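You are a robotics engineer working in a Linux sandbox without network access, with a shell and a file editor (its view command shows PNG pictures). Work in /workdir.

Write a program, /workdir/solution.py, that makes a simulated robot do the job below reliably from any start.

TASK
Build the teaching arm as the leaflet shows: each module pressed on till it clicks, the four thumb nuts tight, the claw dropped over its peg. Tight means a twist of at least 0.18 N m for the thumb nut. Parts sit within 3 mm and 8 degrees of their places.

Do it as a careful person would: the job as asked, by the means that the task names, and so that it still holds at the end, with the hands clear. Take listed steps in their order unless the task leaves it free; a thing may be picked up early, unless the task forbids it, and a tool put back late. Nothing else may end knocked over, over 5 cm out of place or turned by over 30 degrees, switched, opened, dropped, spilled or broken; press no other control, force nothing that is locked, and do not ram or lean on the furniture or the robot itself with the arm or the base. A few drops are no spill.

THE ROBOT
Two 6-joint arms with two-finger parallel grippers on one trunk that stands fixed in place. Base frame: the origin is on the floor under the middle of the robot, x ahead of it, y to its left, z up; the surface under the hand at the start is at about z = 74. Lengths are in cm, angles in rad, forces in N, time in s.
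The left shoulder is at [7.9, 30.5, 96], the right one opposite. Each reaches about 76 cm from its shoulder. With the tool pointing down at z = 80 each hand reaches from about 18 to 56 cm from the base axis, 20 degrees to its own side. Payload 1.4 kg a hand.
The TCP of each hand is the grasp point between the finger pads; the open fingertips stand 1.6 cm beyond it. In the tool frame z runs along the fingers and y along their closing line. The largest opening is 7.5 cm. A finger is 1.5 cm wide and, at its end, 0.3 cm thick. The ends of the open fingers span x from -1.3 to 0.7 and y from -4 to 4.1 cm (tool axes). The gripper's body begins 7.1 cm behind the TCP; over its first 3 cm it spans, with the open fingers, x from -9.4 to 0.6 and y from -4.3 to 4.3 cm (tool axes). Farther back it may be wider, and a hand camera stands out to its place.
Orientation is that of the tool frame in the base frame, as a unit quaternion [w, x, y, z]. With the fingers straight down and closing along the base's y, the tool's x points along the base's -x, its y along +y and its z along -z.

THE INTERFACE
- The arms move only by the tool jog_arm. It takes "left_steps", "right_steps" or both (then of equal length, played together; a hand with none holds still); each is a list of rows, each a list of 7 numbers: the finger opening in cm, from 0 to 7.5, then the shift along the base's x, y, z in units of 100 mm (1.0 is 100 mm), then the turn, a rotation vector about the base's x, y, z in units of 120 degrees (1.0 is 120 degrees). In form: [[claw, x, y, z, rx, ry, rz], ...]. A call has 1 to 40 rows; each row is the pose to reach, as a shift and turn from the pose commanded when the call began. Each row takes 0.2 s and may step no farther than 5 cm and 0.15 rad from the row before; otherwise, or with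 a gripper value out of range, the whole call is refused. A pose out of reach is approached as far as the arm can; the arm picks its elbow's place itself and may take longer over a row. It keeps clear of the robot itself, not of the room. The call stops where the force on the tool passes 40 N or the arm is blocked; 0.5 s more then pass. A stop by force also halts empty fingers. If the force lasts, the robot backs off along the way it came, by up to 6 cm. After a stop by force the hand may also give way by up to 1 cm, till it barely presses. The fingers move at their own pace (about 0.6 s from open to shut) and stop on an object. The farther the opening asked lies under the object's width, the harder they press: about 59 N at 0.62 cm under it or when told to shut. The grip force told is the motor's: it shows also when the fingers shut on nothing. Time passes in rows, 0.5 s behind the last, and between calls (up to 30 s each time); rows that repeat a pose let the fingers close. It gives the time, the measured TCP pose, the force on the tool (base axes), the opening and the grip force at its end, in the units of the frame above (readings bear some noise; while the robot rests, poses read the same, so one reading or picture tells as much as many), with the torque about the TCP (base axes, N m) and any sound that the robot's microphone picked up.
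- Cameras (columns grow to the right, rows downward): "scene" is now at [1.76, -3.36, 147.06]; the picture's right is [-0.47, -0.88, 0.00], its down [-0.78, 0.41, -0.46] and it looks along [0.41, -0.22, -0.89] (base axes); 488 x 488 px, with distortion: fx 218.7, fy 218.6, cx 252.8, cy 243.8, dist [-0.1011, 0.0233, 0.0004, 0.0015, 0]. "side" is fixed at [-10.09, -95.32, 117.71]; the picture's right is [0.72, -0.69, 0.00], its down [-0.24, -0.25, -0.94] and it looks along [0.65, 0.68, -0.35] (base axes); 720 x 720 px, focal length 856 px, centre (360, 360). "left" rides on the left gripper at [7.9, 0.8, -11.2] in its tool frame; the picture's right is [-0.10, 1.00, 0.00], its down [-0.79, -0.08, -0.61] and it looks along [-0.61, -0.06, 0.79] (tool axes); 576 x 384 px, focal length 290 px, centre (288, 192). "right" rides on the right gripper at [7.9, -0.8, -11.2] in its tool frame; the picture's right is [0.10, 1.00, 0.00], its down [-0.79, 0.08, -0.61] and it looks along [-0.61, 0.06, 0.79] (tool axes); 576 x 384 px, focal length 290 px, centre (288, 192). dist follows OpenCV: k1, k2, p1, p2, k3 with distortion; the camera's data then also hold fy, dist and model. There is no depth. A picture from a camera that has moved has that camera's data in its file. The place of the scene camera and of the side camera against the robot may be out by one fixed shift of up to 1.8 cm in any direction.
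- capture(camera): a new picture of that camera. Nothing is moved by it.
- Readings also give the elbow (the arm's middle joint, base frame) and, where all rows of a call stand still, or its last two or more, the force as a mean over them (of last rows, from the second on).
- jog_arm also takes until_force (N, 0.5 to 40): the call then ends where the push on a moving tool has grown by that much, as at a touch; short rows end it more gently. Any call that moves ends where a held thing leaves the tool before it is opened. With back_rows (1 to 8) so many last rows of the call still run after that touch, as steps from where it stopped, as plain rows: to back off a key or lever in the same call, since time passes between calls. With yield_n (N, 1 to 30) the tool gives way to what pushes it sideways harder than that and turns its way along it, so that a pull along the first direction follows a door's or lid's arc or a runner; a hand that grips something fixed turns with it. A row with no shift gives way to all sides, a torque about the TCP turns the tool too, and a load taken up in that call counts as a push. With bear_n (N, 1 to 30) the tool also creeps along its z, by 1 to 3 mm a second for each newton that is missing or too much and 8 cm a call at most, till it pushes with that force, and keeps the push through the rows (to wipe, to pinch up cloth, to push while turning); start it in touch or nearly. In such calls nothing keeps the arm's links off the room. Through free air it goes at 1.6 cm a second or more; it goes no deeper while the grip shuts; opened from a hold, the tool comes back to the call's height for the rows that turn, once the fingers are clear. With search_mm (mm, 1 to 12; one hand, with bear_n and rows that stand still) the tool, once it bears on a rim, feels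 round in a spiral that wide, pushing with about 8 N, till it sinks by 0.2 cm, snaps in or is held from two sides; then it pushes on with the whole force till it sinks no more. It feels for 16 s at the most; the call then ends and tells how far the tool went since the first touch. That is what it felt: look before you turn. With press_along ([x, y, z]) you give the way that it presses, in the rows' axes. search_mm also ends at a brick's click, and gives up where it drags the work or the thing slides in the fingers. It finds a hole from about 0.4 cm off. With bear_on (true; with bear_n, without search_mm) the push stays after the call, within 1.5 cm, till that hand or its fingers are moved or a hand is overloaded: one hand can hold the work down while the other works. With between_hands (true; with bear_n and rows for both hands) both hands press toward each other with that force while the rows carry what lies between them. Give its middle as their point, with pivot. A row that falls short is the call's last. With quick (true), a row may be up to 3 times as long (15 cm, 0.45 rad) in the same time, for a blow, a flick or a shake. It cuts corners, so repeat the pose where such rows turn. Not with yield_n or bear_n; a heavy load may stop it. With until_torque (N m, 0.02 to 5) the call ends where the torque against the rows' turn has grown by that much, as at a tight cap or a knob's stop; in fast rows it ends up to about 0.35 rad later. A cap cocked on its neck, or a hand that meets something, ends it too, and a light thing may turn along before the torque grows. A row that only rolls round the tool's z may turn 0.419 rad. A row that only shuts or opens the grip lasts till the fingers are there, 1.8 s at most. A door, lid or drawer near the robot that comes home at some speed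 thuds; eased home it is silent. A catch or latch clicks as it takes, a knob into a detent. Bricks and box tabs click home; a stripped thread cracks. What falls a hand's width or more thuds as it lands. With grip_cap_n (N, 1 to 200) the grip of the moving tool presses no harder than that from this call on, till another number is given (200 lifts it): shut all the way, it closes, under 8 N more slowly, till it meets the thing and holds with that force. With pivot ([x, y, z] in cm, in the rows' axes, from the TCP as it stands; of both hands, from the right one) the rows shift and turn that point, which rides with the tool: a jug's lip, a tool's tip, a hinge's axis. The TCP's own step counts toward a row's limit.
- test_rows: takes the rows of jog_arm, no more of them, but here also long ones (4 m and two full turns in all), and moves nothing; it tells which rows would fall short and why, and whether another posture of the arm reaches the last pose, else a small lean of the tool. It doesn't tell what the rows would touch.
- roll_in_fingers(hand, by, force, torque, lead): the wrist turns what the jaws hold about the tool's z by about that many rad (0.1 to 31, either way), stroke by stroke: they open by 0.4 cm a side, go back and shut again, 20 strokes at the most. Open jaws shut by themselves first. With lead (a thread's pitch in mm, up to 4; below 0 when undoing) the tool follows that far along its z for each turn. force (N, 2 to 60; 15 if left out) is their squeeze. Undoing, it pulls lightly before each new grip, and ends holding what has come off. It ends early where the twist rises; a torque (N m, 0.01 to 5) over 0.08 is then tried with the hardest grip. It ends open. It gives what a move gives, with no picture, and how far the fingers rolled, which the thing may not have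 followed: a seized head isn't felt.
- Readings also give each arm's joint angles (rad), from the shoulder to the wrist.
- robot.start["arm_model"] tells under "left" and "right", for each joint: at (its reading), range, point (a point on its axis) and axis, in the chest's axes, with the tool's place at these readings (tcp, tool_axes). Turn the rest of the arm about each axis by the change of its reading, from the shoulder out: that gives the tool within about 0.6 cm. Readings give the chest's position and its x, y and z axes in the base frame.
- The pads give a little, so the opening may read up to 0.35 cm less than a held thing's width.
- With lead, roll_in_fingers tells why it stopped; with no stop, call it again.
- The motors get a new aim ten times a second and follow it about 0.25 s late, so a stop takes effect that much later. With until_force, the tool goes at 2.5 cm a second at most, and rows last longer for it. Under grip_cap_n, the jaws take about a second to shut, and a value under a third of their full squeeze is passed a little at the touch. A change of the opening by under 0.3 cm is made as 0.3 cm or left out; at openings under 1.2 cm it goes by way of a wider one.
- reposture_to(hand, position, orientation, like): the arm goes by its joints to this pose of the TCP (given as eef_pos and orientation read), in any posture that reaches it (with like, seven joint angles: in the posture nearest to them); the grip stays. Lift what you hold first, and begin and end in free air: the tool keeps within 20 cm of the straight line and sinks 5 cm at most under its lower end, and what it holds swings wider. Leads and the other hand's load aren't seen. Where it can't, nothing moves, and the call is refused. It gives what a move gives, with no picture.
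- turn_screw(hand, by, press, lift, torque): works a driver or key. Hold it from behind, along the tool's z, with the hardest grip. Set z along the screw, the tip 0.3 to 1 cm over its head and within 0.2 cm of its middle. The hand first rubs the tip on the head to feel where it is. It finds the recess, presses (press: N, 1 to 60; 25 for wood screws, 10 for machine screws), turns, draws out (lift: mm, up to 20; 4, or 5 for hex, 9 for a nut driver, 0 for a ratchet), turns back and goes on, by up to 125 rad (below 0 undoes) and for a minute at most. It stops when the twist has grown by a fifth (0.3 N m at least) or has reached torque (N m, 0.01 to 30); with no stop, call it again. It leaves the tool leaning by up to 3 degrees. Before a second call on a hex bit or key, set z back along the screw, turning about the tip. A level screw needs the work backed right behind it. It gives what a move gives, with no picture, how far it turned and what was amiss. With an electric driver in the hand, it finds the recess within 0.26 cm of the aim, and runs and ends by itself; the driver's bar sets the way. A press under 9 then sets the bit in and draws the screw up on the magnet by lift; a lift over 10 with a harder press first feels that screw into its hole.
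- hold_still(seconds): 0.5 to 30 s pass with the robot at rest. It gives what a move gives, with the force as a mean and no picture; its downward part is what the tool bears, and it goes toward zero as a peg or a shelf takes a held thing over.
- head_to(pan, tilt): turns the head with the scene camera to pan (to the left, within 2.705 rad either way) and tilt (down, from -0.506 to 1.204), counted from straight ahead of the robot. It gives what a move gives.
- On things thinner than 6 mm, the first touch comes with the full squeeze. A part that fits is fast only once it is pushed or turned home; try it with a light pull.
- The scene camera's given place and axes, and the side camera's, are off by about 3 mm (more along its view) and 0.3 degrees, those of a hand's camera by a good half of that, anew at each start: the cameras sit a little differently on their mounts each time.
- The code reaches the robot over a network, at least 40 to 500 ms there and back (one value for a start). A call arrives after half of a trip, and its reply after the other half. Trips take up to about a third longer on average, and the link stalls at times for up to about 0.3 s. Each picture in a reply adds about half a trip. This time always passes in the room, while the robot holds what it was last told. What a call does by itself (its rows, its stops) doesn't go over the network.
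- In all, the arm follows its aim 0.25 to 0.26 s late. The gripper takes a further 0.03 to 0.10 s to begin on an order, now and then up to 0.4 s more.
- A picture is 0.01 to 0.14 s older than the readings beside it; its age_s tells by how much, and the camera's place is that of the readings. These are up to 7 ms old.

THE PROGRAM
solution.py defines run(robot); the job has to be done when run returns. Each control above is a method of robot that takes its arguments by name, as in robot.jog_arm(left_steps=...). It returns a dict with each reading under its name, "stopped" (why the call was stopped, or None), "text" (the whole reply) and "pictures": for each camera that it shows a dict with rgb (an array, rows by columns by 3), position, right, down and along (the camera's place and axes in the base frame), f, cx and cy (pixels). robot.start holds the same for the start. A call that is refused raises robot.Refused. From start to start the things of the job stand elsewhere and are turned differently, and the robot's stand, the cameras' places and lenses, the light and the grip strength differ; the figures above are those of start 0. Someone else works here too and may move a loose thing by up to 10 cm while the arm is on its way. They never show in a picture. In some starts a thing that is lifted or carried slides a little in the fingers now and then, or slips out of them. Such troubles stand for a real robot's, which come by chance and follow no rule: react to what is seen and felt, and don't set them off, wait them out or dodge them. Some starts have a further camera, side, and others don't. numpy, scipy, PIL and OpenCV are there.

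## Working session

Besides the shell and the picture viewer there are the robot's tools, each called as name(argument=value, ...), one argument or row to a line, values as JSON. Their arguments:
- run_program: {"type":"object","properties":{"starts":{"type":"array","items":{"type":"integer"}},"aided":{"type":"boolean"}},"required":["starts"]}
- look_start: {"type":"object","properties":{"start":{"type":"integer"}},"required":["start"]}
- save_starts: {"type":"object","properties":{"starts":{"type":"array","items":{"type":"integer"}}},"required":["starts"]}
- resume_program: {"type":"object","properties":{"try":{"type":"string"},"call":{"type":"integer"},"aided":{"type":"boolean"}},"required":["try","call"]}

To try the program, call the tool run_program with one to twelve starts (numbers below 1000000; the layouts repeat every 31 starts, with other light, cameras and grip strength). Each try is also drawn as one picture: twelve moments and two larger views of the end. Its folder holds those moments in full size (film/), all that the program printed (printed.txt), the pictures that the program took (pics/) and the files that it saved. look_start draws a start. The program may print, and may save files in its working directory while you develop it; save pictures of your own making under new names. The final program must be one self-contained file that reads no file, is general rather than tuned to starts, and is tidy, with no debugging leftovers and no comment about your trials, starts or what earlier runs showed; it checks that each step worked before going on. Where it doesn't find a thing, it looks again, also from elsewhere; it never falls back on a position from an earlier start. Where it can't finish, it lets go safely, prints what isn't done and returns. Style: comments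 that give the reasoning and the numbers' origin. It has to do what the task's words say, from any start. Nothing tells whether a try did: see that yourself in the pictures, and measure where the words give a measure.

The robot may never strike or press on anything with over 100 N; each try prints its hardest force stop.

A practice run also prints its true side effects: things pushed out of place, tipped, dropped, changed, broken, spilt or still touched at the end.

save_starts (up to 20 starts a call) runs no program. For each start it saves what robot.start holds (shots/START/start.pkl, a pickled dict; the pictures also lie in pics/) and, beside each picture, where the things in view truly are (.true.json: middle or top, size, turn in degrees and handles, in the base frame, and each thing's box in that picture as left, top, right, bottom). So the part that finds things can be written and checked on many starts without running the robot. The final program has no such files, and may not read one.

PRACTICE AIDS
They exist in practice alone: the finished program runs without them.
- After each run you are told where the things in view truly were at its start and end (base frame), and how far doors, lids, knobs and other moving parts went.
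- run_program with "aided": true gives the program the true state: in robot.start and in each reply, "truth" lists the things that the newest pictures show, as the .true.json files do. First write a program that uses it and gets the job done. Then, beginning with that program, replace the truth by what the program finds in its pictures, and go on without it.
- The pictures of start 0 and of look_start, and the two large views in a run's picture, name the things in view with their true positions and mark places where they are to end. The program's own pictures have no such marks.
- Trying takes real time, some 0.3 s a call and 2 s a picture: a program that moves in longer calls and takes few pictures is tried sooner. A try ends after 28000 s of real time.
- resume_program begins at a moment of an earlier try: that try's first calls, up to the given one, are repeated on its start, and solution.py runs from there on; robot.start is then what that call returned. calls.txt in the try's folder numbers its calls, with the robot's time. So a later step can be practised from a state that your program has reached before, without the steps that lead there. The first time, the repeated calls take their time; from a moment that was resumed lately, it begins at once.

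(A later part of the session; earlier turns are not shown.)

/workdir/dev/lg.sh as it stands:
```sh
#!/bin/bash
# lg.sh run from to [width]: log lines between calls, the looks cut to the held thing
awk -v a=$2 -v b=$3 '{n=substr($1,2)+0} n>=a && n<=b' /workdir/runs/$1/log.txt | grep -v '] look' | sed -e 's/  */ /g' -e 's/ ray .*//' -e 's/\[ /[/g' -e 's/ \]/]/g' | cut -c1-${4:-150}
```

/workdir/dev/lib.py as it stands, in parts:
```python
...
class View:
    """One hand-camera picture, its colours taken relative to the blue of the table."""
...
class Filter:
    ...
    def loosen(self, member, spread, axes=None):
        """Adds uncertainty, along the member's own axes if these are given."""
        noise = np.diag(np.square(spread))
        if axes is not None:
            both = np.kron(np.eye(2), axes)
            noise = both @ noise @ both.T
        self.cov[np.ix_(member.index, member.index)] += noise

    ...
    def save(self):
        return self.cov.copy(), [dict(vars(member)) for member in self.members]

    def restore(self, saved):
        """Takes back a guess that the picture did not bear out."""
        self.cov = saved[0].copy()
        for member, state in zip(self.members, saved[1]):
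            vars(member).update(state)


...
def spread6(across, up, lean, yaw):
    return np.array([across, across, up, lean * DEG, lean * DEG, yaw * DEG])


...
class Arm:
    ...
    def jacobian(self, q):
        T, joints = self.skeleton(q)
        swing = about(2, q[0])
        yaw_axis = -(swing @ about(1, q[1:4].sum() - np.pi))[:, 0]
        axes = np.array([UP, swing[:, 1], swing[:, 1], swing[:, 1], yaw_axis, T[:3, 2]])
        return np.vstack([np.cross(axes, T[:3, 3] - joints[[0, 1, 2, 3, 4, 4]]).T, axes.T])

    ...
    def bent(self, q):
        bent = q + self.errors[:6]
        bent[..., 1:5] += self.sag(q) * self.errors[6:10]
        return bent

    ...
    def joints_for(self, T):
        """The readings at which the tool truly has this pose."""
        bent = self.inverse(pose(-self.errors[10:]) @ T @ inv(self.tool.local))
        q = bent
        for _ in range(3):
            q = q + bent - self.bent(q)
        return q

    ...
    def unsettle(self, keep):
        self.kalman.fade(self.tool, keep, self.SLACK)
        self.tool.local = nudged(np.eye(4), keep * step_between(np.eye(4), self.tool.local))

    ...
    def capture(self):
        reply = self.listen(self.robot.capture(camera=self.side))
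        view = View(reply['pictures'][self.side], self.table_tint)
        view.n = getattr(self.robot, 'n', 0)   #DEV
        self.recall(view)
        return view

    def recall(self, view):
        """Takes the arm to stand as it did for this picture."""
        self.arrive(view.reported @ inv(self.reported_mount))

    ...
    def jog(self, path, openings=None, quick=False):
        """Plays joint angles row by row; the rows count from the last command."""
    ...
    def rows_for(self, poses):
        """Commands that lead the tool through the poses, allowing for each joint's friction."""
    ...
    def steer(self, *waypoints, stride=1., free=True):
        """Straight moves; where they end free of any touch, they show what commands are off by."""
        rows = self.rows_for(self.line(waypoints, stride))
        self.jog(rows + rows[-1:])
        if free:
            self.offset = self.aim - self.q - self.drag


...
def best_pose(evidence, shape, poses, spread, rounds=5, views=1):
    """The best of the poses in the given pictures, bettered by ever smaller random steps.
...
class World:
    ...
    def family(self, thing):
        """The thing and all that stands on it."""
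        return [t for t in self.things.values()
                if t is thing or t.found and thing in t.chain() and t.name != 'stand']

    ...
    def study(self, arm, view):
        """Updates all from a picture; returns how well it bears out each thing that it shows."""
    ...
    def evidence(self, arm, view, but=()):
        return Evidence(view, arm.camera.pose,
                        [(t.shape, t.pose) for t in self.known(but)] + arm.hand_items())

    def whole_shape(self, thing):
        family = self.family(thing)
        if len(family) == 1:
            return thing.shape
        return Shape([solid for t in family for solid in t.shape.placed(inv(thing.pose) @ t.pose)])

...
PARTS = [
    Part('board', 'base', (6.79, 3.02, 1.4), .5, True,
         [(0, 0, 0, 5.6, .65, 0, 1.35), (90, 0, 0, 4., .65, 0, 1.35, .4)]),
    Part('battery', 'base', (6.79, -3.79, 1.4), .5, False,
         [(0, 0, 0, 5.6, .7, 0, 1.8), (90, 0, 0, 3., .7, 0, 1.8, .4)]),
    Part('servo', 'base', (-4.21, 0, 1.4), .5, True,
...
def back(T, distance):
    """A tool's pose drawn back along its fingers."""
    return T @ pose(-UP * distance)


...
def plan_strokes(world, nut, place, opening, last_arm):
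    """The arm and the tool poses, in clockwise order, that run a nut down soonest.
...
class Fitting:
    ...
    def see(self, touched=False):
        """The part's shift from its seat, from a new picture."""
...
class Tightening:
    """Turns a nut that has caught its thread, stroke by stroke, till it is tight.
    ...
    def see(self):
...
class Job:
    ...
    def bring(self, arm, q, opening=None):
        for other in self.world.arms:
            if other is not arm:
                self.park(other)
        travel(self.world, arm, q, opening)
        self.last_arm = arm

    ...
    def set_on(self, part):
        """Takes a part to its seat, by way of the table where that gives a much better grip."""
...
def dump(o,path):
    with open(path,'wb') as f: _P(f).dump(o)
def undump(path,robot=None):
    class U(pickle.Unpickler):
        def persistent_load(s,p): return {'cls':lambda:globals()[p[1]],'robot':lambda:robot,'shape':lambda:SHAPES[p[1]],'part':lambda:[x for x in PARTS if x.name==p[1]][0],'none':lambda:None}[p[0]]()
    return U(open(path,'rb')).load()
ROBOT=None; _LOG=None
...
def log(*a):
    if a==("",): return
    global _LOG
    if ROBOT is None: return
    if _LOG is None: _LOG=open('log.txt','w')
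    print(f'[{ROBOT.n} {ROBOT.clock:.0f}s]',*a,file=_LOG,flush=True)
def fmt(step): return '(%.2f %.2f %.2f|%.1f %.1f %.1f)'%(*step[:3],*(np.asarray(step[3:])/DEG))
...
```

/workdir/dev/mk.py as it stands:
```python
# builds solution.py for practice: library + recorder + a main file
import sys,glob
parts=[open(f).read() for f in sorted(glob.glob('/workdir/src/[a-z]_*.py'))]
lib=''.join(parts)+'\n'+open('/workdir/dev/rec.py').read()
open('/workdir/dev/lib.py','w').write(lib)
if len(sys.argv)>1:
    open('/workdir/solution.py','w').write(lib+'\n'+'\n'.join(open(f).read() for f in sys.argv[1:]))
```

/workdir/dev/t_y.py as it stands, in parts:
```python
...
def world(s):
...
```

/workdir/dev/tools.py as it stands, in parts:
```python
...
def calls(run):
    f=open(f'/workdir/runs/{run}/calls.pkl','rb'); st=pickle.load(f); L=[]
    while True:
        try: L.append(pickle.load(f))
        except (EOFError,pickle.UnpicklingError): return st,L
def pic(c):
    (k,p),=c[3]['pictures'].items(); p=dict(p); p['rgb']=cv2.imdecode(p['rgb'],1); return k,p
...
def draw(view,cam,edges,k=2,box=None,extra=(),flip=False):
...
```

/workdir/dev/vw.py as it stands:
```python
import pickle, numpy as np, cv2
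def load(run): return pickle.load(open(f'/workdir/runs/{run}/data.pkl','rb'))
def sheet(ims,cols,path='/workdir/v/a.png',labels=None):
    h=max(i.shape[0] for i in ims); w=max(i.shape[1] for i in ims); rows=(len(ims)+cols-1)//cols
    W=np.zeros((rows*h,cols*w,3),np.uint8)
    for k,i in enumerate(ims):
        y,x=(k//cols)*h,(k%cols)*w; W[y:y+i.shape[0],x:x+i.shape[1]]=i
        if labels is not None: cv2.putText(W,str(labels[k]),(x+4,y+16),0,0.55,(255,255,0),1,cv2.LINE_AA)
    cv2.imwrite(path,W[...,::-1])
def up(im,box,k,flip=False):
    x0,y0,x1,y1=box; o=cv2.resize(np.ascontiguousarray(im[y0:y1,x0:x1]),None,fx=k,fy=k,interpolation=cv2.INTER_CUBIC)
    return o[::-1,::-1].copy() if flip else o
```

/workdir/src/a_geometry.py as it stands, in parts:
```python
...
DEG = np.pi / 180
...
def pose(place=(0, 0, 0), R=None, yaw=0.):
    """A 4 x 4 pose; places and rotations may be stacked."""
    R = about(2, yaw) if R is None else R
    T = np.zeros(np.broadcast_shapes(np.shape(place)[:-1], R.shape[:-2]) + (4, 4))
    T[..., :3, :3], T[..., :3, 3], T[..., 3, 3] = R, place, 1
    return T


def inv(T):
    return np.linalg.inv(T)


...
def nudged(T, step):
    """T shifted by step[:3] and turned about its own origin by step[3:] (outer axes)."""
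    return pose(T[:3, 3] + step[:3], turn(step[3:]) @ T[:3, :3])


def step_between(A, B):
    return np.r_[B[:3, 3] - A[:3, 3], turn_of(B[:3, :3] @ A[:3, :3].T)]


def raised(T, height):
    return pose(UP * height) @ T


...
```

View /workdir/v/a.png

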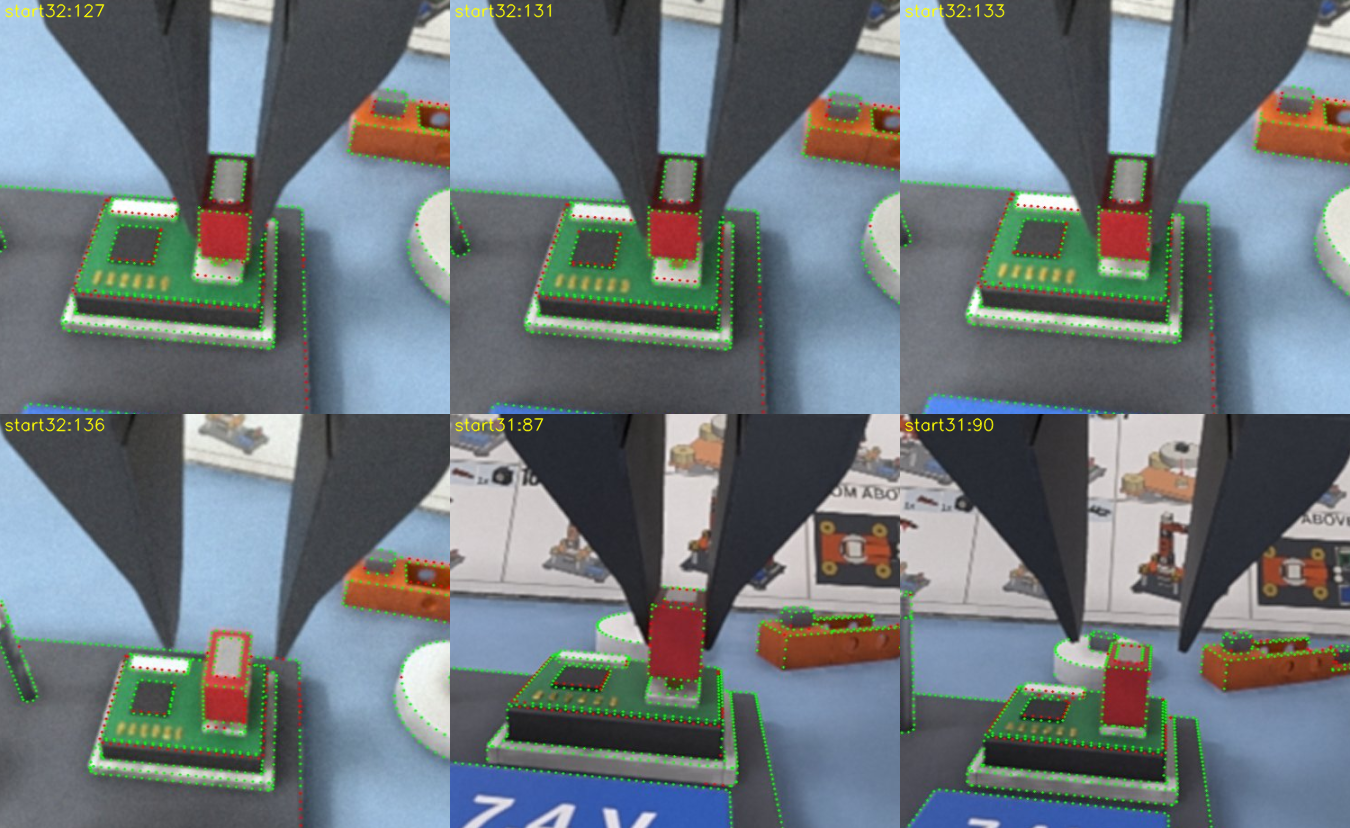

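```bash
cd /workdir/dev; cat > q2.py <<'E'
from tools import *
st,L=calls('020_start32')
for c in L:
    if c[0] in (132,134,135):
        print(c[0],c[1]); print(np.array([v for k,v in c[2].items() if k.endswith('steps')][0])*[1,10,10,10,120,120,120]); print(c[3]['text'][:700])
ims=[]
for n in (133,136,139,144,146):
    k,p=pic(L[n-1]); ims.append(p['rgb'][::-1,::-1].copy())
k,p=pic(L[135]); a=p['rgb'][::-1,::-1][170:280,230:350]
st2,L2=calls('020_start49'); k,p=pic(L2[106]); b=p['rgb'][::-1,::-1][170:280,230:350]
sheet([cv2.resize(x,None,fx=6,fy=6,interpolation=cv2.INTER_CUBIC) for x in (a,b)],2)
E
python q2.py; ls ../runs/020_start32/film
```

```text
132 jog_arm
[[ 0.    0.24 -0.17  0.33 -0.55 -1.17  0.08]
 [ 0.    0.15 -0.18 -0.14 -0.61 -0.84  0.09]
 [ 0.    0.15 -0.17 -0.32 -0.61 -0.84  0.09]
 [ 0.    0.15 -0.16 -0.5  -0.61 -0.84  0.09]
 [ 0.    0.14 -0.15 -0.68 -0.61 -0.83  0.09]
 [ 0.    0.14 -0.14 -0.86 -0.61 -0.83  0.09]
 [ 0.    0.14 -0.14 -0.86 -0.61 -0.83  0.09]]
clock: 232.9
left_eef_pos: [30.11, 42.02, 99.08]
left_orientation: [0.043, -0.181, 0.982, 0.011]
left_force: [1.5, 0.7, 0.6]
left_ft_torque: [0.07, -0.03, 0.06]
left_finger_gap: 4.92
left_finger_force: 0.0
left_joint angles: [-0.45, 0.077, 0.0, 1.691, 1.286, 1.569, -0.084]
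left_elbow: [9.6, 31.69, 122.29]
right_eef_pos: [55.63, -20.1, 80.09]
right_orientation: [0.104, -0.072, 0.992, 0.012]
right_force: [7.5, 0.8, 4.0]
right_ft_torque: [0.01, 0.04, -0.04]
right_finger_gap: 1.29
right_finger_force: 57.5
right_joint angles: [0.194, 1.061, 0.0, 0.925, 0.946, 1.573, 0.049]
right_elbow: [30.6, -25.2, 108.91]
right joints allow a turn about the tool's z of: [2.094, -2.094]
chest position: [0.01, 0.
134 jog_arm
[[ 0.    0.01  0.07 -0.34 -0.2   0.    0.05]
 [ 0.   -0.09  0.05 -0.5  -0.26  0.27  0.05]
 [ 0.   -0.5  -0.04 -1.11 -0.51  1.33  0.05]
 [ 0.   -0.91 -0.14 -1.71 -0.75  2.39  0.06]
 [ 0.   -1.33 -0.23 -2.31 -0.99  3.45  0.06]
 [ 0.   -1.33 -0.23 -2.31 -0.99  3.45  0.06]]
clock: 235.5
left_eef_pos: [30.11, 42.0, 99.1]
left_orientation: [0.043, -0.181, 0.982, 0.011]
left_force: [1.4, 0.0, 0.4]
left_ft_torque: [0.03, -0.02, 0.04]
left_finger_gap: 4.92
left_finger_force: 0.1
left_joint angles: [-0.45, 0.077, 0.0, 1.691, 1.286, 1.569, -0.084]
left_elbow: [9.6, 31.69, 122.29]
right_eef_pos: [55.46, -20.16, 79.18]
right_orientation: [0.099, -0.071, 0.992, 0.01]
right_force: [2.8, 0.2, 20.2]
right_ft_torque: [-0.01, -0.07, -0.01]
right_finger_gap: 1.29
right_finger_force: 57.6
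right_joint angles: [0.194, 1.079, 0.0, 0.929, 0.937, 1.574, 0.049]
right_elbow: [30.8, -25.09, 108.5]
right joints allow a turn about the tool's z of: [2.094, -2.094]
chest position: [-0.01, 
135 jog_arm
[[ 0.    1.15  0.39  2.5   0.81 -3.25 -0.23]
 [ 0.    1.15  0.39  2.5   0.81 -3.25 -0.23]
 [ 2.8   1.15  0.39  2.5   0.81 -3.25 -0.23]
 [ 2.8   0.98  0.31  3.34  0.8  -3.2  -0.23]
 [ 2.8   0.85  0.24  4.22  0.81 -3.25 -0.23]
 [ 2.8   0.69  0.17  5.08  0.8  -3.25 -0.23]
 [ 2.8   0.54  0.1   5.94  0.8  -3.25 -0.23]
 [ 2.8   0.54  0.1   5.94  0.8  -3.25 -0.23]]
clock: 238.1
left_eef_pos: [30.11, 41.99, 99.1]
left_orientation: [0.043, -0.181, 0.982, 0.011]
left_force: [0.5, 0.5, -0.6]
left_ft_torque: [0.03, -0.02, 0.07]
left_finger_gap: 4.92
left_finger_force: 0.0
left_joint angles: [-0.45, 0.077, 0.0, 1.691, 1.286, 1.569, -0.084]
left_elbow: [9.6, 31.69, 122.29]
right_eef_pos: [55.04, -20.19, 83.19]
right_orientation: [0.105, -0.071, 0.992, 0.011]
right_force: [0.3, 0.1, -2.8]
right_ft_torque: [0.05, -0.07, -0.01]
right_finger_gap: 2.81
right_finger_force: 0.1
right_joint angles: [0.194, 0.998, 0.0, 0.918, 1.014, 1.574, 0.049]
right_elbow: [29.7, -25.31, 110.31]
right joints allow a turn about the tool's z of: [2.094, -2.094]
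chest position: [0.02,
00_0s.png
01_17s.png
02_43s.png
03_59s.png
04_78s.png
05_105s.png
06_133s.png
07_168s.png
08_203s.png
09_247s.png
10_313s.png
11_371s.png
```

View /workdir/v/a.png

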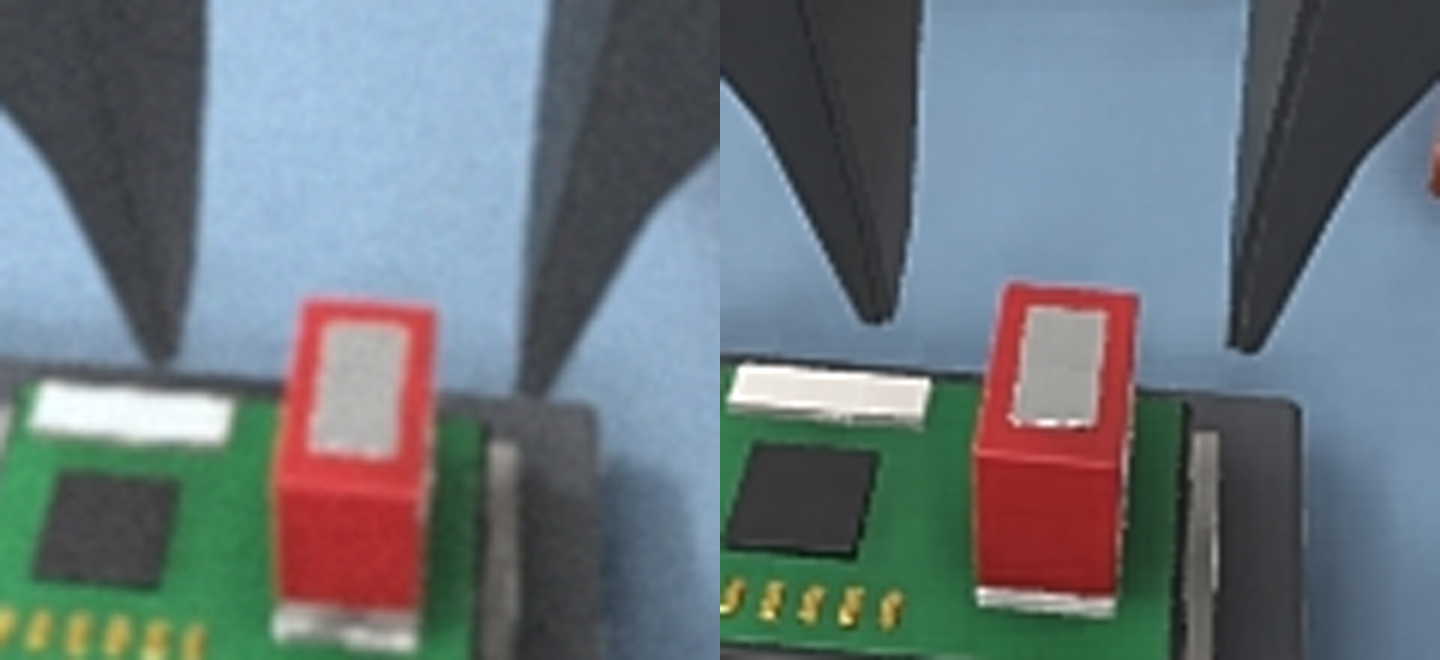

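```bash
cd /workdir/dev; ls ../runs/020_start47/*.pkl ../runs/020_start48/j1[5-9]* ../runs/020_start49/j2*; cat > m_e6.py <<'E'
@guarded
def run(robot):
    import glob
    c=robot.start['clock']
    path=min([(abs(c-t),p) for t,p in ((331,'020_start47/j211_nut1.pkl'),(276,'020_start48/j179_nut1.pkl'),(510,'020_start49/j283_nut2.pkl'))])[1]
    job=undump('/workdir/runs/'+path,robot); world=job.world; part=PARTS[len(job.done)]
    job.set_on(part); nut=world[part.name]
    dump(job,f'j{ROBOT.n}_set.pkl')
    arm,poses=plan_strokes(world,nut,(world['base'].pose@part.seat)[:3,3],3.7,job.last_arm)
    t=Tightening(world,part,arm,poses,55.); n=len(poses)-1
    job.bring(arm,arm.joints_for(back(t.at(t.index),4.5)),5.5); t.see()
    at=lambda k: raised(t.at(k),.8)
    arm.steer(back(at(t.index),3),at(t.index)); t.see()
    ks=np.linspace(0,n,7).round().astype(int); k0=t.index; rec=[]
    for k in [*ks[2::-1],*ks[1:],*ks[5::-1],*ks[1:]]:
        rows=arm.rows_for([at(j) for j in (range(k0+1,k+1) if k>k0 else range(k0-1,k-1,-1))]); k0=k
        arm.jog(rows+rows[-1:]); view=arm.capture()
        pre=inv(world['base'].pose)@arm.tool.pose; e0=arm.errors.copy()
        world.kalman.loosen(arm.tool,spread6(.1,.1,.4,.4))
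        s=world.study(arm,view)
        post=inv(world['base'].pose)@arm.tool.pose
        log('K',k,'q',arm.q/DEG,'aim-q',(arm.aim-arm.q)/DEG,'innov',fmt(step_between(pre,post)),'slack',fmt(step_between(np.eye(4),arm.tool.local)),'off',fmt(step_between(at(k),arm.tool.pose)),'base %.2f'%s.get(world['base'],0))
        log('   err',arm.errors[:10]/DEG,arm.errors[10:])
        rec.append((k,arm.q,arm.aim,inv(world['base'].pose)@arm.camera.pose,world['base'].pose,s.get(world['base'],0)))
    pickle.dump(rec,open('rec.pkl','wb')); dump(job,'jend.pkl')
E
python mk.py m_e6.py
```

```text
../runs/020_start47/calls.pkl
../runs/020_start47/j110_spa1.pkl
../runs/020_start47/j137_spa2.pkl
../runs/020_start47/j154_spa3.pkl
../runs/020_start47/j171_spa4.pkl
../runs/020_start47/j194_deck.pkl
../runs/020_start47/j211_nut1.pkl
../runs/020_start47/j21_boad.pkl
../runs/020_start47/j38_baty.pkl
../runs/020_start47/j56_sero.pkl
../runs/020_start47/j73_rado.pkl
../runs/020_start48/j157_deck.pkl
../runs/020_start48/j179_nut1.pkl
../runs/020_start49/j216_nut1.pkl
../runs/020_start49/j21_boad.pkl
../runs/020_start49/j283_nut2.pkl
```

resume_program(
  try="020_start47",
  call=211,
)

```text
start 47: the program ran to its end; ended at 403 s after 63 calls; force stops 0; side effects: none; picture: runs/021_start47/film.png
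truly, at the start (base frame, cm): arm base middle [58.8, -0.5, 77.2], turned -90.0 degrees; battery pack middle [44.0, -9.1, 74.9], turned -94.0 degrees; spacer middle [53.9, 36.6, 76.7], turned -113.0 degrees; spacer middle [52.0, 32.0, 76.7], turned -113.0 degrees; spacer middle [50.0, 27.4, 76.7], turned -113.0 degrees; spacer middle [48.1, 22.8, 76.7], turned -113.0 degrees; deck plate middle [64.0, 22.2, 75.7], turned -87.0 degrees; claw middle [68.1, -32.1, 75.1], turned -105.0 degrees; control board middle [37.6, -22.0, 75.2], turned -135.0 degrees; radio module middle [52.7, -40.8, 75.0], turned -65.0 degrees; base servo middle [41.3, 13.9, 76.6], turned -82.0 degrees; thumb nut middle [48.8, 38.8, 75.4], turned -113.0 degrees; thumb nut middle [46.8, 34.2, 75.4], turned -113.0 degrees; thumb nut middle [44.9, 29.6, 75.4], turned -113.0 degrees; thumb nut middle [42.9, 25.0, 75.4], turned -113.0 degrees; turret disc middle [54.7, -18.9, 75.1], turned -70.0 degrees
truly, at the end (base frame, cm): arm base middle [58.8, -0.5, 77.2], turned -90.0 degrees; battery pack middle [55.1, -7.3, 76.3], turned -90.0 degrees; spacer middle [55.2, -0.8, 77.3], turned -150.0 degrees; spacer middle [55.2, 8.2, 77.3], turned -150.0 degrees; spacer middle [62.5, -0.8, 77.3], turned -135.0 degrees; spacer middle [62.4, 8.2, 77.3], turned -120.0 degrees; deck plate middle [58.8, 3.7, 79.5], turned -90.0 degrees; claw middle [68.1, -32.1, 75.1], turned -105.0 degrees; control board middle [61.8, -7.3, 76.6], turned -90.0 degrees; radio module middle [61.8, -8.7, 78.1], turned -89.0 degrees; base servo middle [58.8, 3.7, 78.1], turned -90.0 degrees; thumb nut middle [48.8, 38.8, 75.4], turned -113.0 degrees; thumb nut middle [46.9, 34.2, 75.4], turned -113.0 degrees; thumb nut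 middle [45.0, 29.6, 75.4], turned -113.0 degrees; thumb nut middle [62.4, 8.2, 81.0], turned -163.0 degrees; turret disc middle [54.7, -18.9, 75.1], turned -70.0 degrees
```

```bash
cd /workdir/dev; ./lg.sh 021_start47 18 100 230 | awk '/ K /{print} / err /{if(n++%5==0)print} !/ K | err /{print}'
```

```text
[19 359s] nut (0.00 0.02 0.59|0.2 -0.2 -15.0) tq [0.02 0.11 -0.09] grip 0.0 5.47 F [5.8 -0.8 -2.3] off (-3.32 1.63 2.47|0.4 1.0 -0.4)
[21 361s] nut (0.01 0.01 0.56|0.4 -0.3 -15.0) tq [-0.02 -0.08 0.01] grip 0.2 5.47 F [-6.6 3.1 1.7] off (0.42 -0.13 1.37|-0.5 -0.8 0.2)
[23 363s] K 7 q [-24.78 52.9 74.63 7.61 -17.87 -17.16] aim-q [-0.12 0.35 -0.12 0.68 -0.81 -0.65] innov (-0.04 0.12 0.06|0.0 -0.2 -0.1) slack (-0.12 0.05 0.04|0.1 -0.1 -0.1) off (0.15 -0.10 0.07|-0.5 -0.2 -0.4) base 0.64
[23 363s] err [-1.2 -0.14 -0.56 -2.92 -0.11 1.05 0.04 0.53 1.63 -0.19] [-0.18 0.13 0.07]
[25 365s] K 4 q [-27.62 57.57 64.42 19.37 -30.77 -31.22] aim-q [0.02 0.32 -0.09 0.42 -0.52 -0.49] innov (-0.04 0.11 0.06|-0.0 -0.2 0.0) slack (-0.13 0.01 0.07|0.1 0.1 -0.1) off (0.00 -0.16 -0.02|-0.2 0.0 -0.1) base 0.77
[27 367s] K 0 q [-30.08 76.35 26.6 53.69 -43.57 -54.42] aim-q [0.08 -0.29 -0.43 0.4 -0.59 -0.48] innov (0.00 -0.00 0.00|-0.0 -0.0 -0.0) slack (-0.00 0.00 0.00|0.0 0.0 -0.0) off (-0.37 -0.17 -0.91|0.4 0.8 -0.2) base 0.13
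[29 369s] K 4 q [-27.32 57.57 64.91 18.29 -31.16 -31.62] aim-q [0.04 -0.06 -0.24 0.34 0.68 0.68] innov (0.02 -0.01 -0.01|-0.0 -0.0 -0.0) slack (0.02 -0.01 -0.01|0.0 0.0 0.0) off (0.13 0.09 -0.13|-0.4 -0.7 0.7) base 0.02
[31 371s] K 7 q [-24.79 53.36 74.41 8.32 -18.65 -17.64] aim-q [0.13 -0.48 0.41 -1.06 0.54 0.49] innov (0.19 -0.04 -0.10|-0.1 -0.0 -0.1) slack (0.10 -0.16 0.03|0.1 0.1 0.1) off (-0.16 -0.06 -0.56|0.2 0.6 0.4) base 0.68
[33 373s] K 11 q [-20.36 51.19 78.91 3. -0.16 -1.71] aim-q [-0.01 -0.44 0.49 -0.95 0.32 0.68] innov (0.09 -0.06 -0.06|0.0 0.1 0.1) slack (0.08 -0.12 0.03|-0.1 0.0 0.1) off (-0.02 0.17 -0.36|-0.1 0.4 0.7) base 0.74
[33 373s] err [-1.19 -0.13 -0.55 -2.94 -0.1 1.04 0.04 0.53 1.71 -0.16] [-0.18 0.13 0.08]
[35 375s] K 15 q [-16.36 53.02 74.09 7.94 17.88 14.49] aim-q [0.13 0.21 0.2 0.48 0.76 0.55] innov (0.08 -0.11 0.05|0.1 0.1 0.1) slack (-0.01 -0.14 -0.04|-0.2 -0.1 0.1) off (0.17 0.04 0.18|-0.0 -0.3 0.7) base 0.76
[37 377s] K 18 q [-13.78 57.93 63.54 19.18 30.31 28.18] aim-q [0.14 0.26 0.16 0.78 0.73 0.69] innov (0.05 -0.08 0.04|0.1 0.2 0.1) slack (-0.03 -0.10 -0.03|-0.2 0.1 0.1) off (0.30 0.01 0.14|0.1 -0.4 0.7) base 0.79
[39 379s] K 22 q [-11.4 79.2 20.93 56.02 43.38 50.77] aim-q [0.12 -2.11 3.17 -1.14 0.63 1.17] innov (-0.00 -0.04 -0.01|-0.1 0.0 -0.3) slack (0.01 -0.03 -0.01|0.3 0.0 0.2) off (0.03 0.09 -0.95|0.2 1.5 0.5) base 0.05
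[41 381s] K 18 q [-13.95 56.7 64.8 17.51 30.65 27.99] aim-q [-0.04 0.62 0.32 0.49 -0.68 -0.2] innov (-0.00 0.00 -0.01|0.0 0.1 0.0) slack (0.01 0.00 0.00|-0.0 0.0 0.0) off (0.49 -0.25 0.94|-0.8 -1.6 0.3) base 0.06
[43 383s] K 15 q [-16.55 53.33 74.51 7.97 18.24 14.88] aim-q [-0.01 -0.52 0.47 -0.9 -0.42 -0.55] innov (-0.17 -0.01 -0.13|0.1 0.2 0.2) slack (0.16 0.11 -0.01|-0.3 0.1 0.0) off (-0.12 0.13 -0.58|0.3 0.4 0.1) base 0.76
[43 383s] err [-1.19 -0.14 -0.56 -2.94 -0.1 1.03 0.04 0.54 1.74 -0.2] [-0.19 0.13 0.07]
[45 385s] K 11 q [-20.73 51.64 78. 3.78 0.01 -1.24] aim-q [-0.03 -0.68 0.81 -1.28 -0.27 -0.47] innov (-0.11 0.03 -0.05|-0.1 0.1 0.0) slack (0.08 0.12 0.03|-0.1 0.1 0.0) off (0.00 0.00 -0.45|0.2 0.7 -0.0) base 0.71
[47 388s] K 7 q [-24.82 52.88 74.51 7.84 -18.12 -17.37] aim-q [-0.12 0.39 -0.29 0.58 -0.62 -0.45] innov (-0.01 0.13 0.09|0.1 -0.2 -0.1) slack (-0.13 0.04 0.04|0.2 -0.1 -0.1) off (0.13 -0.10 0.12|-0.5 -0.2 -0.1) base 0.66
[49 389s] K 4 q [-27.56 57.56 64.25 19.69 -30.7 -31.17] aim-q [-0.03 0.38 -0.06 0.24 -0.61 -0.5] innov (-0.07 0.10 0.07|0.0 -0.2 -0.0) slack (-0.14 0.04 0.06|0.1 0.0 -0.1) off (-0.03 -0.08 0.03|-0.2 0.1 -0.1) base 0.77
[51 391s] K 0 q [-29.97 75.23 28.2 52.42 -43.57 -54.06] aim-q [-0.03 1.54 -3.45 2.45 -0.59 -0.83] innov (0.00 -0.00 0.00|-0.0 -0.0 0.0) slack (-0.00 0.00 0.00|0.0 0.0 -0.0) off (-0.23 -0.12 -0.52|0.2 0.3 -0.3) base 0.11
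[53 393s] K 4 q [-27.37 57.62 64.8 18.45 -31.23 -31.73] aim-q [0.11 -0.07 -0.22 0.23 0.76 0.85] innov (-0.02 0.04 0.06|0.1 -0.1 0.1) slack (-0.07 0.01 -0.00|-0.0 -0.1 -0.1) off (0.13 0.09 -0.08|-0.4 -0.8 0.9) base 0.11
[53 393s] err [-1.19 -0.16 -0.54 -2.96 -0.1 1.01 0.04 0.53 1.85 -0.28] [-0.19 0.13 0.09]
[55 395s] K 7 q [-24.81 53.3 74.46 8.45 -18.49 -17.51] aim-q [0.12 -0.39 0.41 -1.18 0.42 0.5] innov (0.19 -0.05 -0.12|-0.1 -0.1 -0.2) slack (0.10 -0.17 0.03|0.2 0.1 0.1) off (-0.25 -0.09 -0.58|0.2 0.7 0.1) base 0.70
[57 397s] K 11 q [-20.46 51.28 78.96 2.97 -0.41 -1.55] aim-q [0.08 -0.47 0.27 -0.78 0.51 0.56] innov (0.08 -0.07 -0.06|-0.0 0.1 0.0) slack (0.09 -0.12 0.02|-0.0 0.1 0.1) off (-0.09 0.18 -0.48|0.1 0.4 0.7) base 0.72
[59 399s] K 15 q [-16.3 52.93 74.3 7.71 18.09 14.5] aim-q [0.03 0.35 -0.07 0.66 0.46 0.54] innov (0.11 -0.04 0.08|0.2 0.0 0.1) slack (-0.07 -0.13 -0.00|-0.2 -0.1 0.1) off (0.20 0.02 0.23|-0.2 -0.4 0.7) base 0.76
[61 401s] K 18 q [-13.67 57.81 64.18 18.81 30.44 28.33] aim-q [0.05 0.35 -0.39 1.2 0.62 0.64] innov (0.02 -0.09 0.04|0.1 0.1 0.1) slack (-0.02 -0.11 -0.04|-0.2 0.0 0.1) off (0.17 0.16 -0.05|0.0 -0.3 0.7) base 0.78
[63 403s] K 22 q [-11.37 78.74 21.85 55.81 43.45 51.06] aim-q [0.05 -1.25 1.42 -0.46 0.49 0.94] innov (-0.00 0.00 -0.00|-0.0 0.0 0.0) slack (-0.00 -0.00 -0.00|-0.0 0.0 0.0) off (-0.04 0.15 -0.96|0.2 1.5 0.6) base 0.06
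[63 403s] err [-1.19 -0.16 -0.54 -2.97 -0.08 1.01 0.04 0.54 1.93 -0.25] [-0.2 0.14 0.09]
[63 403s] real 127 cpu 11
```

```bash
cd /workdir/dev; cat > q3.py <<'E'
from tools import *
st,L=calls('021_start47')
job=undump('/workdir/runs/021_start47/jend.pkl'); w=job.world; arm=w.arms[1]
ims=[];lab=[]
for n in (25,27,29,37,39,41):
    k,p=pic(L[n-1]); v=View(p,arm.table_tint); arm.recall(v); arm.unsettle(0)
    ims.append(draw(v,arm.camera.pose,{},k=1.0*1 and 1,extra=[(t.shape,t.pose) for t in w.family(w['base'])],flip=True)); lab.append(str(n))
    print(n,arm.q/DEG, np.array(L[n-2][3]['left_joint angles'])/DEG, L[n-2][3]['left_force'], p.get('age_s'))
sheet(ims,3,labels=lab)
E
python q3.py
```

```text
25 [-27.62  57.57  64.42  19.37 -30.77 -31.22] [ 27.62  57.58   0.    64.29  19.31 120.61  31.  ] [-6.1, 4.5, 0.1] 0.047
27 [-30.08  76.35  26.6   53.69 -43.57 -54.42] [ 30.02  76.09   0.    26.99  53.   133.5   54.09] [1.6, -0.2, -1.8] 0.024
29 [-27.32  57.57  64.91  18.29 -31.16 -31.62] [ 27.27  57.58   0.    64.92  18.11 121.3   31.63] [-3.3, 2.5, -0.7] 0.035
37 [-13.78  57.93  63.54  19.18  30.31  28.18] [ 13.81  57.58   0.    64.11  19.02  59.7  -28.19] [-5.5, 1.4, 1.4] 0.029
39 [-11.4   79.2   20.93  56.02  43.38  50.77] [ 11.4   77.52   0.    24.18  54.2   46.7  -50.88] [7.5, -1.1, -2.3] 0.02
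41 [-13.95  56.7   64.8   17.51  30.65  27.99] [ 13.92  56.49   0.    65.32  17.99  59.3  -28.3 ] [-6.6, 1.9, 3.8] 0.023
```

View /workdir/v/a.png

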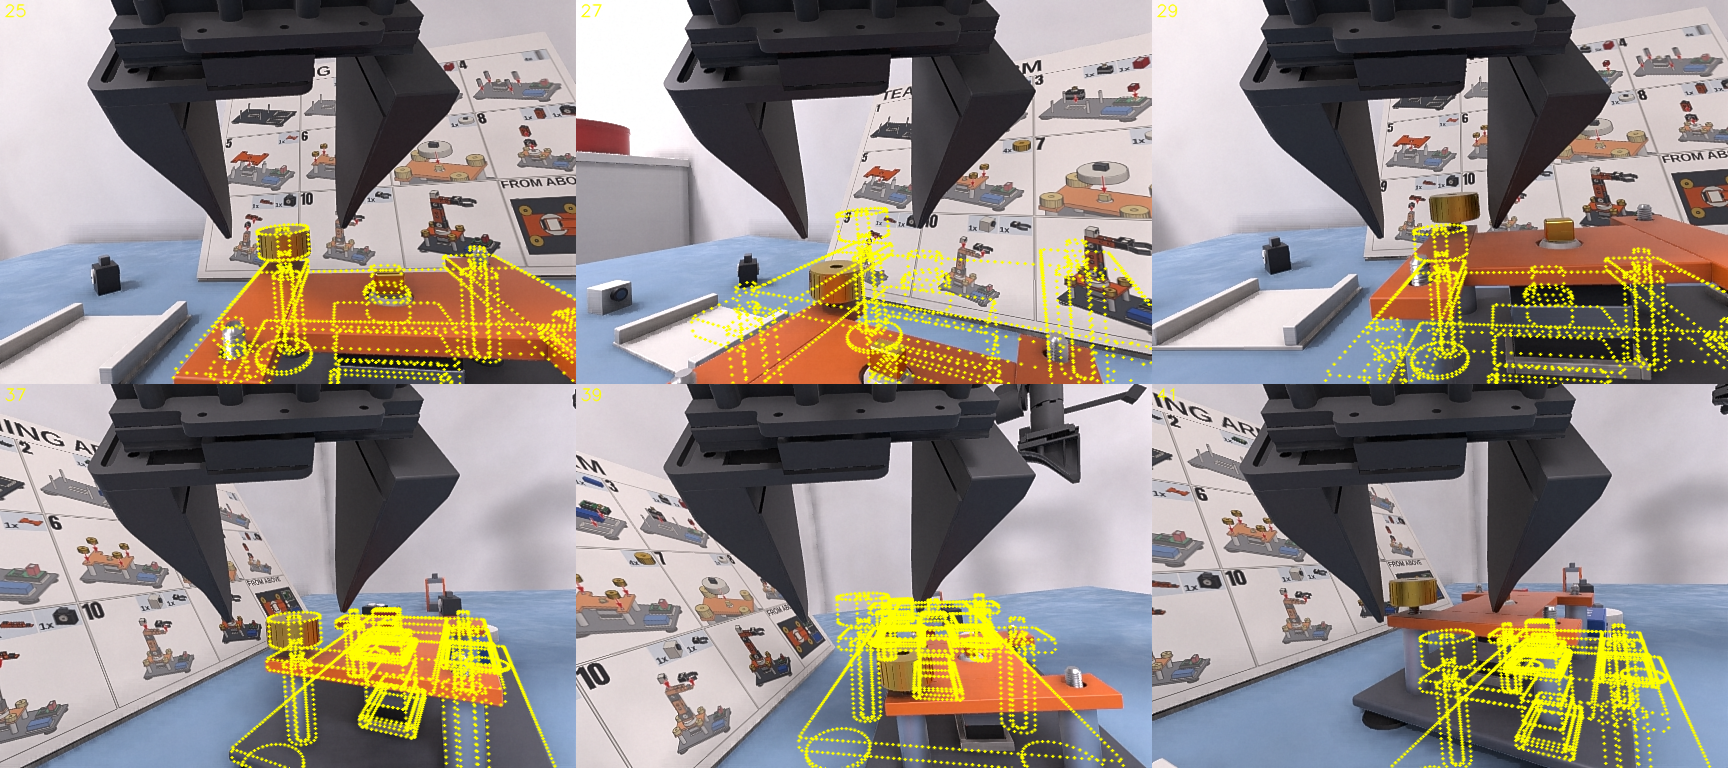

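```bash
cd /workdir/dev; cat > q4.py <<'E'
from tools import *
run=sys.argv[1]
st,L=calls(run)
job=undump(f'/workdir/runs/{run}/jend.pkl'); w=job.world; arm=w.arms[1]
base=w['base']; shape=w.whole_shape(base)
def true_cam(v):
    sv=w.kalman.save(); arm.recall(v); arm.unsettle(0); C0=arm.camera.pose; q0=arm.bent(arm.q)
    ev=w.evidence(arm,v,w.family(base))
    rng=np.random.default_rng(0); c=w['nut 1'].pose[:3,3]; best=(0,None)
    steps=np.diag([.6,.6,1.5,3*DEG,3*DEG,2*DEG])
    poses=np.array([nudged(base.pose,s) for s in rng.normal(size=(3000,6))@steps])
    m,T=best_pose([ev],shape,poses,steps/2,rounds=9)
    C=base.pose@inv(T)@C0
    arm.tool.local=inv(arm.pose)@C@inv(arm.camera.local)
    w.kalman.loosen(arm.tool,spread6(.6,.6,2.5,2.5)); s=w.study(arm,v)
    w.kalman.loosen(arm.tool,spread6(.2,.2,1,1)); s=w.study(arm,v)
    T=arm.tool.pose; d=step_between(arm.pose,T); dq=np.linalg.solve(arm.jacobian(q0),d)
    q=arm.q; w.kalman.restore(sv); return d,dq,s.get(base,0),q
for n in map(int,sys.argv[2:]):
    k,p=pic(L[n-1]); v=View(p,arm.table_tint); d,dq,s,q=true_cam(v)
    print(n,'%.1f'%L[n-1][3]['clock'],q/DEG,fmt(d),dq/DEG,'%.2f'%s)
E
python q4.py 021_start47 23 25 27 29 31 37 39 41 43 51 53 63
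```

```text
Traceback (most recent call last):
  File "/workdir/dev/q4.py", line 21, in <module>
    print(n,'%.1f'%L[n-1][3]['clock'],q/DEG,fmt(d),dq/DEG,'%.2f'%s)
                   ~~~~~~~~~^^^^^^^^^
KeyError: 'clock'
```

```bash
cd /workdir/dev; sed -i "s/'%.1f'%L\[n-1\]\[3\]\['clock'\],//" q4.py; python q4.py 021_start47 23 25 27 29 31 37 39 41 43 51 53 63; python - <<'E'
from tools import *
st,L=calls('021_start47')
for n in (26,28,38):
    c=L[n-1]; print(np.array(c[2]['left_steps'])*[1,10,10,10,120,120,120]); print([l for l in c[3]['text'].split('\n') if not l.startswith(('right','chest','head'))])
print(L[26][3]['text'])
E
```

```text
23 [-24.78  52.9   74.63   7.61 -17.87 -17.16] (0.10 0.63 1.56|-2.9 1.9 -0.8) [ 1.74 -2.08 -0.83  3.63  4.18 -0.84] 0.37
25 [-27.62  57.57  64.42  19.37 -30.77 -31.22] (-0.37 1.28 1.92|1.8 0.4 3.6) [ 0.15 -1.84 -1.48  5.57 -3.33 -2.  ] 0.02
27 [-30.08  76.35  26.6   53.69 -43.57 -54.42] (1.38 -0.66 2.57|-2.6 -3.9 -0.0) [ 0.21 -1.61 -1.26 -1.94  0.28  0.19] 0.69
29 [-27.32  57.57  64.91  18.29 -31.16 -31.62] (-1.05 0.66 -1.55|1.1 2.3 0.1) [ 0.09 -0.09  2.55  0.09  0.07 -0.03] 0.71
31 [-24.79  53.36  74.41   8.32 -18.65 -17.64] (-0.04 -0.15 -0.10|-0.1 0.1 -0.2) [-0.12  0.16 -0.12  0.03  0.1  -0.03] 0.68
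37 [-13.78  57.93  63.54  19.18  30.31  28.18] (-0.09 -0.06 0.04|0.2 -0.2 0.1) [-0.16 -0.37  0.6  -0.37 -0.32 -0.02] 0.79
39 [-11.4   79.2   20.93  56.02  43.38  50.77] (-0.53 0.97 -6.35|-1.0 -2.2 -2.5) [  1.16 -22.35  60.31 -37.41   2.14   4.23] 0.33
41 [-13.95  56.7   64.8   17.51  30.65  27.99] (-0.85 1.17 -2.78|-12.9 3.7 -1.2) [  4.64   0.64   9.65 -13.14  13.73  -5.94] 0.12
43 [-16.55  53.33  74.51   7.97  18.24  14.88] (-0.02 0.18 -0.12|0.2 -0.1 0.2) [ 0.1  -0.11  0.49 -0.4  -0.19  0.07] 0.76
51 [-29.97  75.23  28.2   52.42 -43.57 -54.06] (0.15 -1.11 2.80|4.2 -7.2 2.7) [-2.93 -0.97 -0.83 -0.56 -9.08 -2.27] 0.27
53 [-27.37  57.62  64.8   18.45 -31.23 -31.73] (-0.96 0.58 -1.44|1.0 2.1 0.1) [ 0.07 -0.06  2.31  0.09  0.1  -0.07] 0.73
63 [-11.37  78.74  21.85  55.81  43.45  51.06] (-0.26 0.79 -6.97|-4.0 -1.9 -2.6) [  1.79 -17.97  54.   -36.42   5.08   3.33] 0.35
[[ 5.5   0.   -0.04  0.05  0.35 -0.28  4.93]
 [ 5.5   0.04 -0.11  0.12  0.65 -0.45  9.9 ]
 [ 5.5   0.09 -0.17  0.18  0.95 -0.62 14.87]
 [ 5.5   0.14 -0.24  0.26  1.25 -0.79 19.84]
 [ 5.5   0.14 -0.24  0.26  1.25 -0.79 19.84]]
['clock: 366.9', 'left_eef_pos: [61.84, 7.97, 81.56]', 'left_orientation: [0.386, -0.265, 0.872, 0.14]', 'left_force: [1.6, -0.2, -1.8]', 'left_ft_torque: [-0.07, -0.02, -0.04]', 'left_finger_gap: 5.47', 'left_finger_force: 0.1', 'left_joint angles: [0.524, 1.328, 0.0, 0.471, 0.925, 2.33, 0.944]', 'left_elbow: [29.91, 16.21, 102.3]', "left joints allow a turn about the tool's z of: [0.0, -1.047]"]
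[[  5.5    0.33   0.05   0.18  -1.01  -0.22  -5.52]
 [  5.5    0.28   0.11   0.14  -1.24  -0.11 -10.53]
 [  5.5    0.24   0.18   0.1   -1.47  -0.01 -15.54]
 [  5.5    0.21   0.24   0.07  -1.7    0.1  -20.54]
 [  5.5    0.21   0.24   0.07  -1.7    0.1  -20.54]]
['clock: 368.8', 'left_eef_pos: [62.11, 8.53, 82.06]', 'left_orientation: [0.407, -0.125, 0.903, 0.061]', 'left_force: [-3.3, 2.5, -0.7]', 'left_ft_torque: [0.0, -0.07, 0.05]', 'left_finger_gap: 5.47', 'left_finger_force: 0.0', 'left_joint angles: [0.476, 1.005, 0.0, 1.133, 0.316, 2.117, 0.552]', 'left_elbow: [27.62, 18.9, 110.18]', "left joints allow a turn about the tool's z of: [2.618, -1.396]"]
[[  5.5    0.03   0.03   0.04  -0.47   0.05  -4.96]
 [  5.5    0.09   0.06   0.1   -0.81   0.12  -9.94]
 [  5.5    0.15   0.08   0.17  -1.14   0.19 -14.91]
 [  5.5    0.22   0.1    0.24  -1.47   0.27 -19.88]
 [  5.5    0.22   0.1    0.24  -1.47   0.27 -19.88]]
['clock: 378.8', 'left_eef_pos: [62.44, 9.56, 81.48]', 'left_orientation: [0.304, 0.536, 0.738, -0.274]', 'left_force: [7.5, -1.1, -2.3]', 'left_ft_torque: [0.04, -0.06, 0.06]', 'left_finger_gap: 5.47', 'left_finger_force: 0.0', 'left_joint angles: [0.199, 1.353, 0.0, 0.422, 0.946, 0.815, -0.888]', 'left_elbow: [33.19, 24.5, 101.69]', "left joints allow a turn about the tool's z of: [1.047, 0.0]"]
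taken
```

```bash
cd /workdir/dev; ls ../runs/021_start47/*.pkl; head -3 ../runs/021_start47/calls.txt | cut -c1-150; wc -l ../runs/021_start47/calls.txt; sed -n 226,232p ../runs/021_start47/calls.txt | cut -c1-120
cat > m_e7.py <<'E'
@guarded
def run(robot):
    job=undump('/workdir/runs/021_start47/j17_set.pkl',robot); world=job.world; part=PARTS[len(job.done)]; nut=world[part.name]
    arm,poses=plan_strokes(world,nut,(world['base'].pose@part.seat)[:3,3],3.7,job.last_arm)
    t=Tightening(world,part,arm,poses,55.); n=len(poses)-1
    job.bring(arm,arm.joints_for(back(t.at(t.index),4.5)),5.5); t.see()
    at=lambda k: raised(t.at(k),1.8)
    arm.steer(back(at(t.index),3),at(t.index)); t.see(); dump(job,'jend.pkl')
    def go(ks,rep=1,pics=1):
        q=arm.rows_for([at(k) for k in ks]); rows=[x for a,b in zip([arm.aim]+q,q) for x in np.linspace(a,b,rep+1)[1:]]
        arm.jog(rows+rows[-1:])
        for i in range(pics):
            if i: robot.hold_still(seconds=1.5)
            arm.capture(); log('K',ks[-1],rep,i)
    go(range(10,3,-1)); go([3,2,1,0],1,3); go([1,2,3,4],1,3)
    go([3],4); go([2],4); go([1],4); go([0],4); go([1],4); go([2],4); go([3],4); go([4],4)
    go([3,2],1); go([3,4],1); go([3,2,1,0],3); go([1,2,3,4],3)
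E
python mk.py m_e7.py
```

```text
../runs/021_start47/calls.pkl
../runs/021_start47/j17_set.pkl
../runs/021_start47/jend.pkl
../runs/021_start47/rec.pkl
1 2.7 s jog_arm
2 2.8 s capture
3 4.9 s jog_arm
274 ../runs/021_start47/calls.txt
226 352.9 s capture
227 355.7 s jog_arm
228 355.8 s capture
229 358.7 s jog_arm
230 358.7 s capture
231 361.1 s jog_arm
232 361.2 s capture
```

resume_program(
  try="021_start47",
  call=228,
)

```text
start 47: the program ran to its end; ended at 400 s after 42 calls; force stops 0; side effects: none; picture: runs/022_start47/film.png
truly, at the start (base frame, cm): arm base middle [58.8, -0.5, 77.2], turned -90.0 degrees; battery pack middle [44.0, -9.1, 74.9], turned -94.0 degrees; spacer middle [53.9, 36.6, 76.7], turned -113.0 degrees; spacer middle [52.0, 32.0, 76.7], turned -113.0 degrees; spacer middle [50.0, 27.4, 76.7], turned -113.0 degrees; spacer middle [48.1, 22.8, 76.7], turned -113.0 degrees; deck plate middle [64.0, 22.2, 75.7], turned -87.0 degrees; claw middle [68.1, -32.1, 75.1], turned -105.0 degrees; control board middle [37.6, -22.0, 75.2], turned -135.0 degrees; radio module middle [52.7, -40.8, 75.0], turned -65.0 degrees; base servo middle [41.3, 13.9, 76.6], turned -82.0 degrees; thumb nut middle [48.8, 38.8, 75.4], turned -113.0 degrees; thumb nut middle [46.8, 34.2, 75.4], turned -113.0 degrees; thumb nut middle [44.9, 29.6, 75.4], turned -113.0 degrees; thumb nut middle [42.9, 25.0, 75.4], turned -113.0 degrees; turret disc middle [54.7, -18.9, 75.1], turned -70.0 degrees
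truly, at the end (base frame, cm): arm base middle [58.8, -0.5, 77.2], turned -90.0 degrees; battery pack middle [55.1, -7.3, 76.3], turned -90.0 degrees; spacer middle [55.2, -0.8, 77.3], turned -150.0 degrees; spacer middle [55.2, 8.2, 77.3], turned -150.0 degrees; spacer middle [62.5, -0.8, 77.3], turned -135.0 degrees; spacer middle [62.4, 8.2, 77.3], turned -120.0 degrees; deck plate middle [58.8, 3.7, 79.5], turned -90.0 degrees; claw middle [68.1, -32.1, 75.1], turned -105.0 degrees; control board middle [61.8, -7.3, 76.6], turned -90.0 degrees; radio module middle [61.8, -8.7, 78.1], turned -89.0 degrees; base servo middle [58.8, 3.7, 78.1], turned -90.0 degrees; thumb nut middle [48.8, 38.8, 75.4], turned -113.0 degrees; thumb nut middle [46.9, 34.2, 75.4], turned -113.0 degrees; thumb nut middle [45.0, 29.6, 75.4], turned -113.0 degrees; thumb nut middle [62.4, 8.2, 81.0], turned -165.0 degrees; turret disc middle [54.7, -18.9, 75.1], turned -70.0 degrees
```

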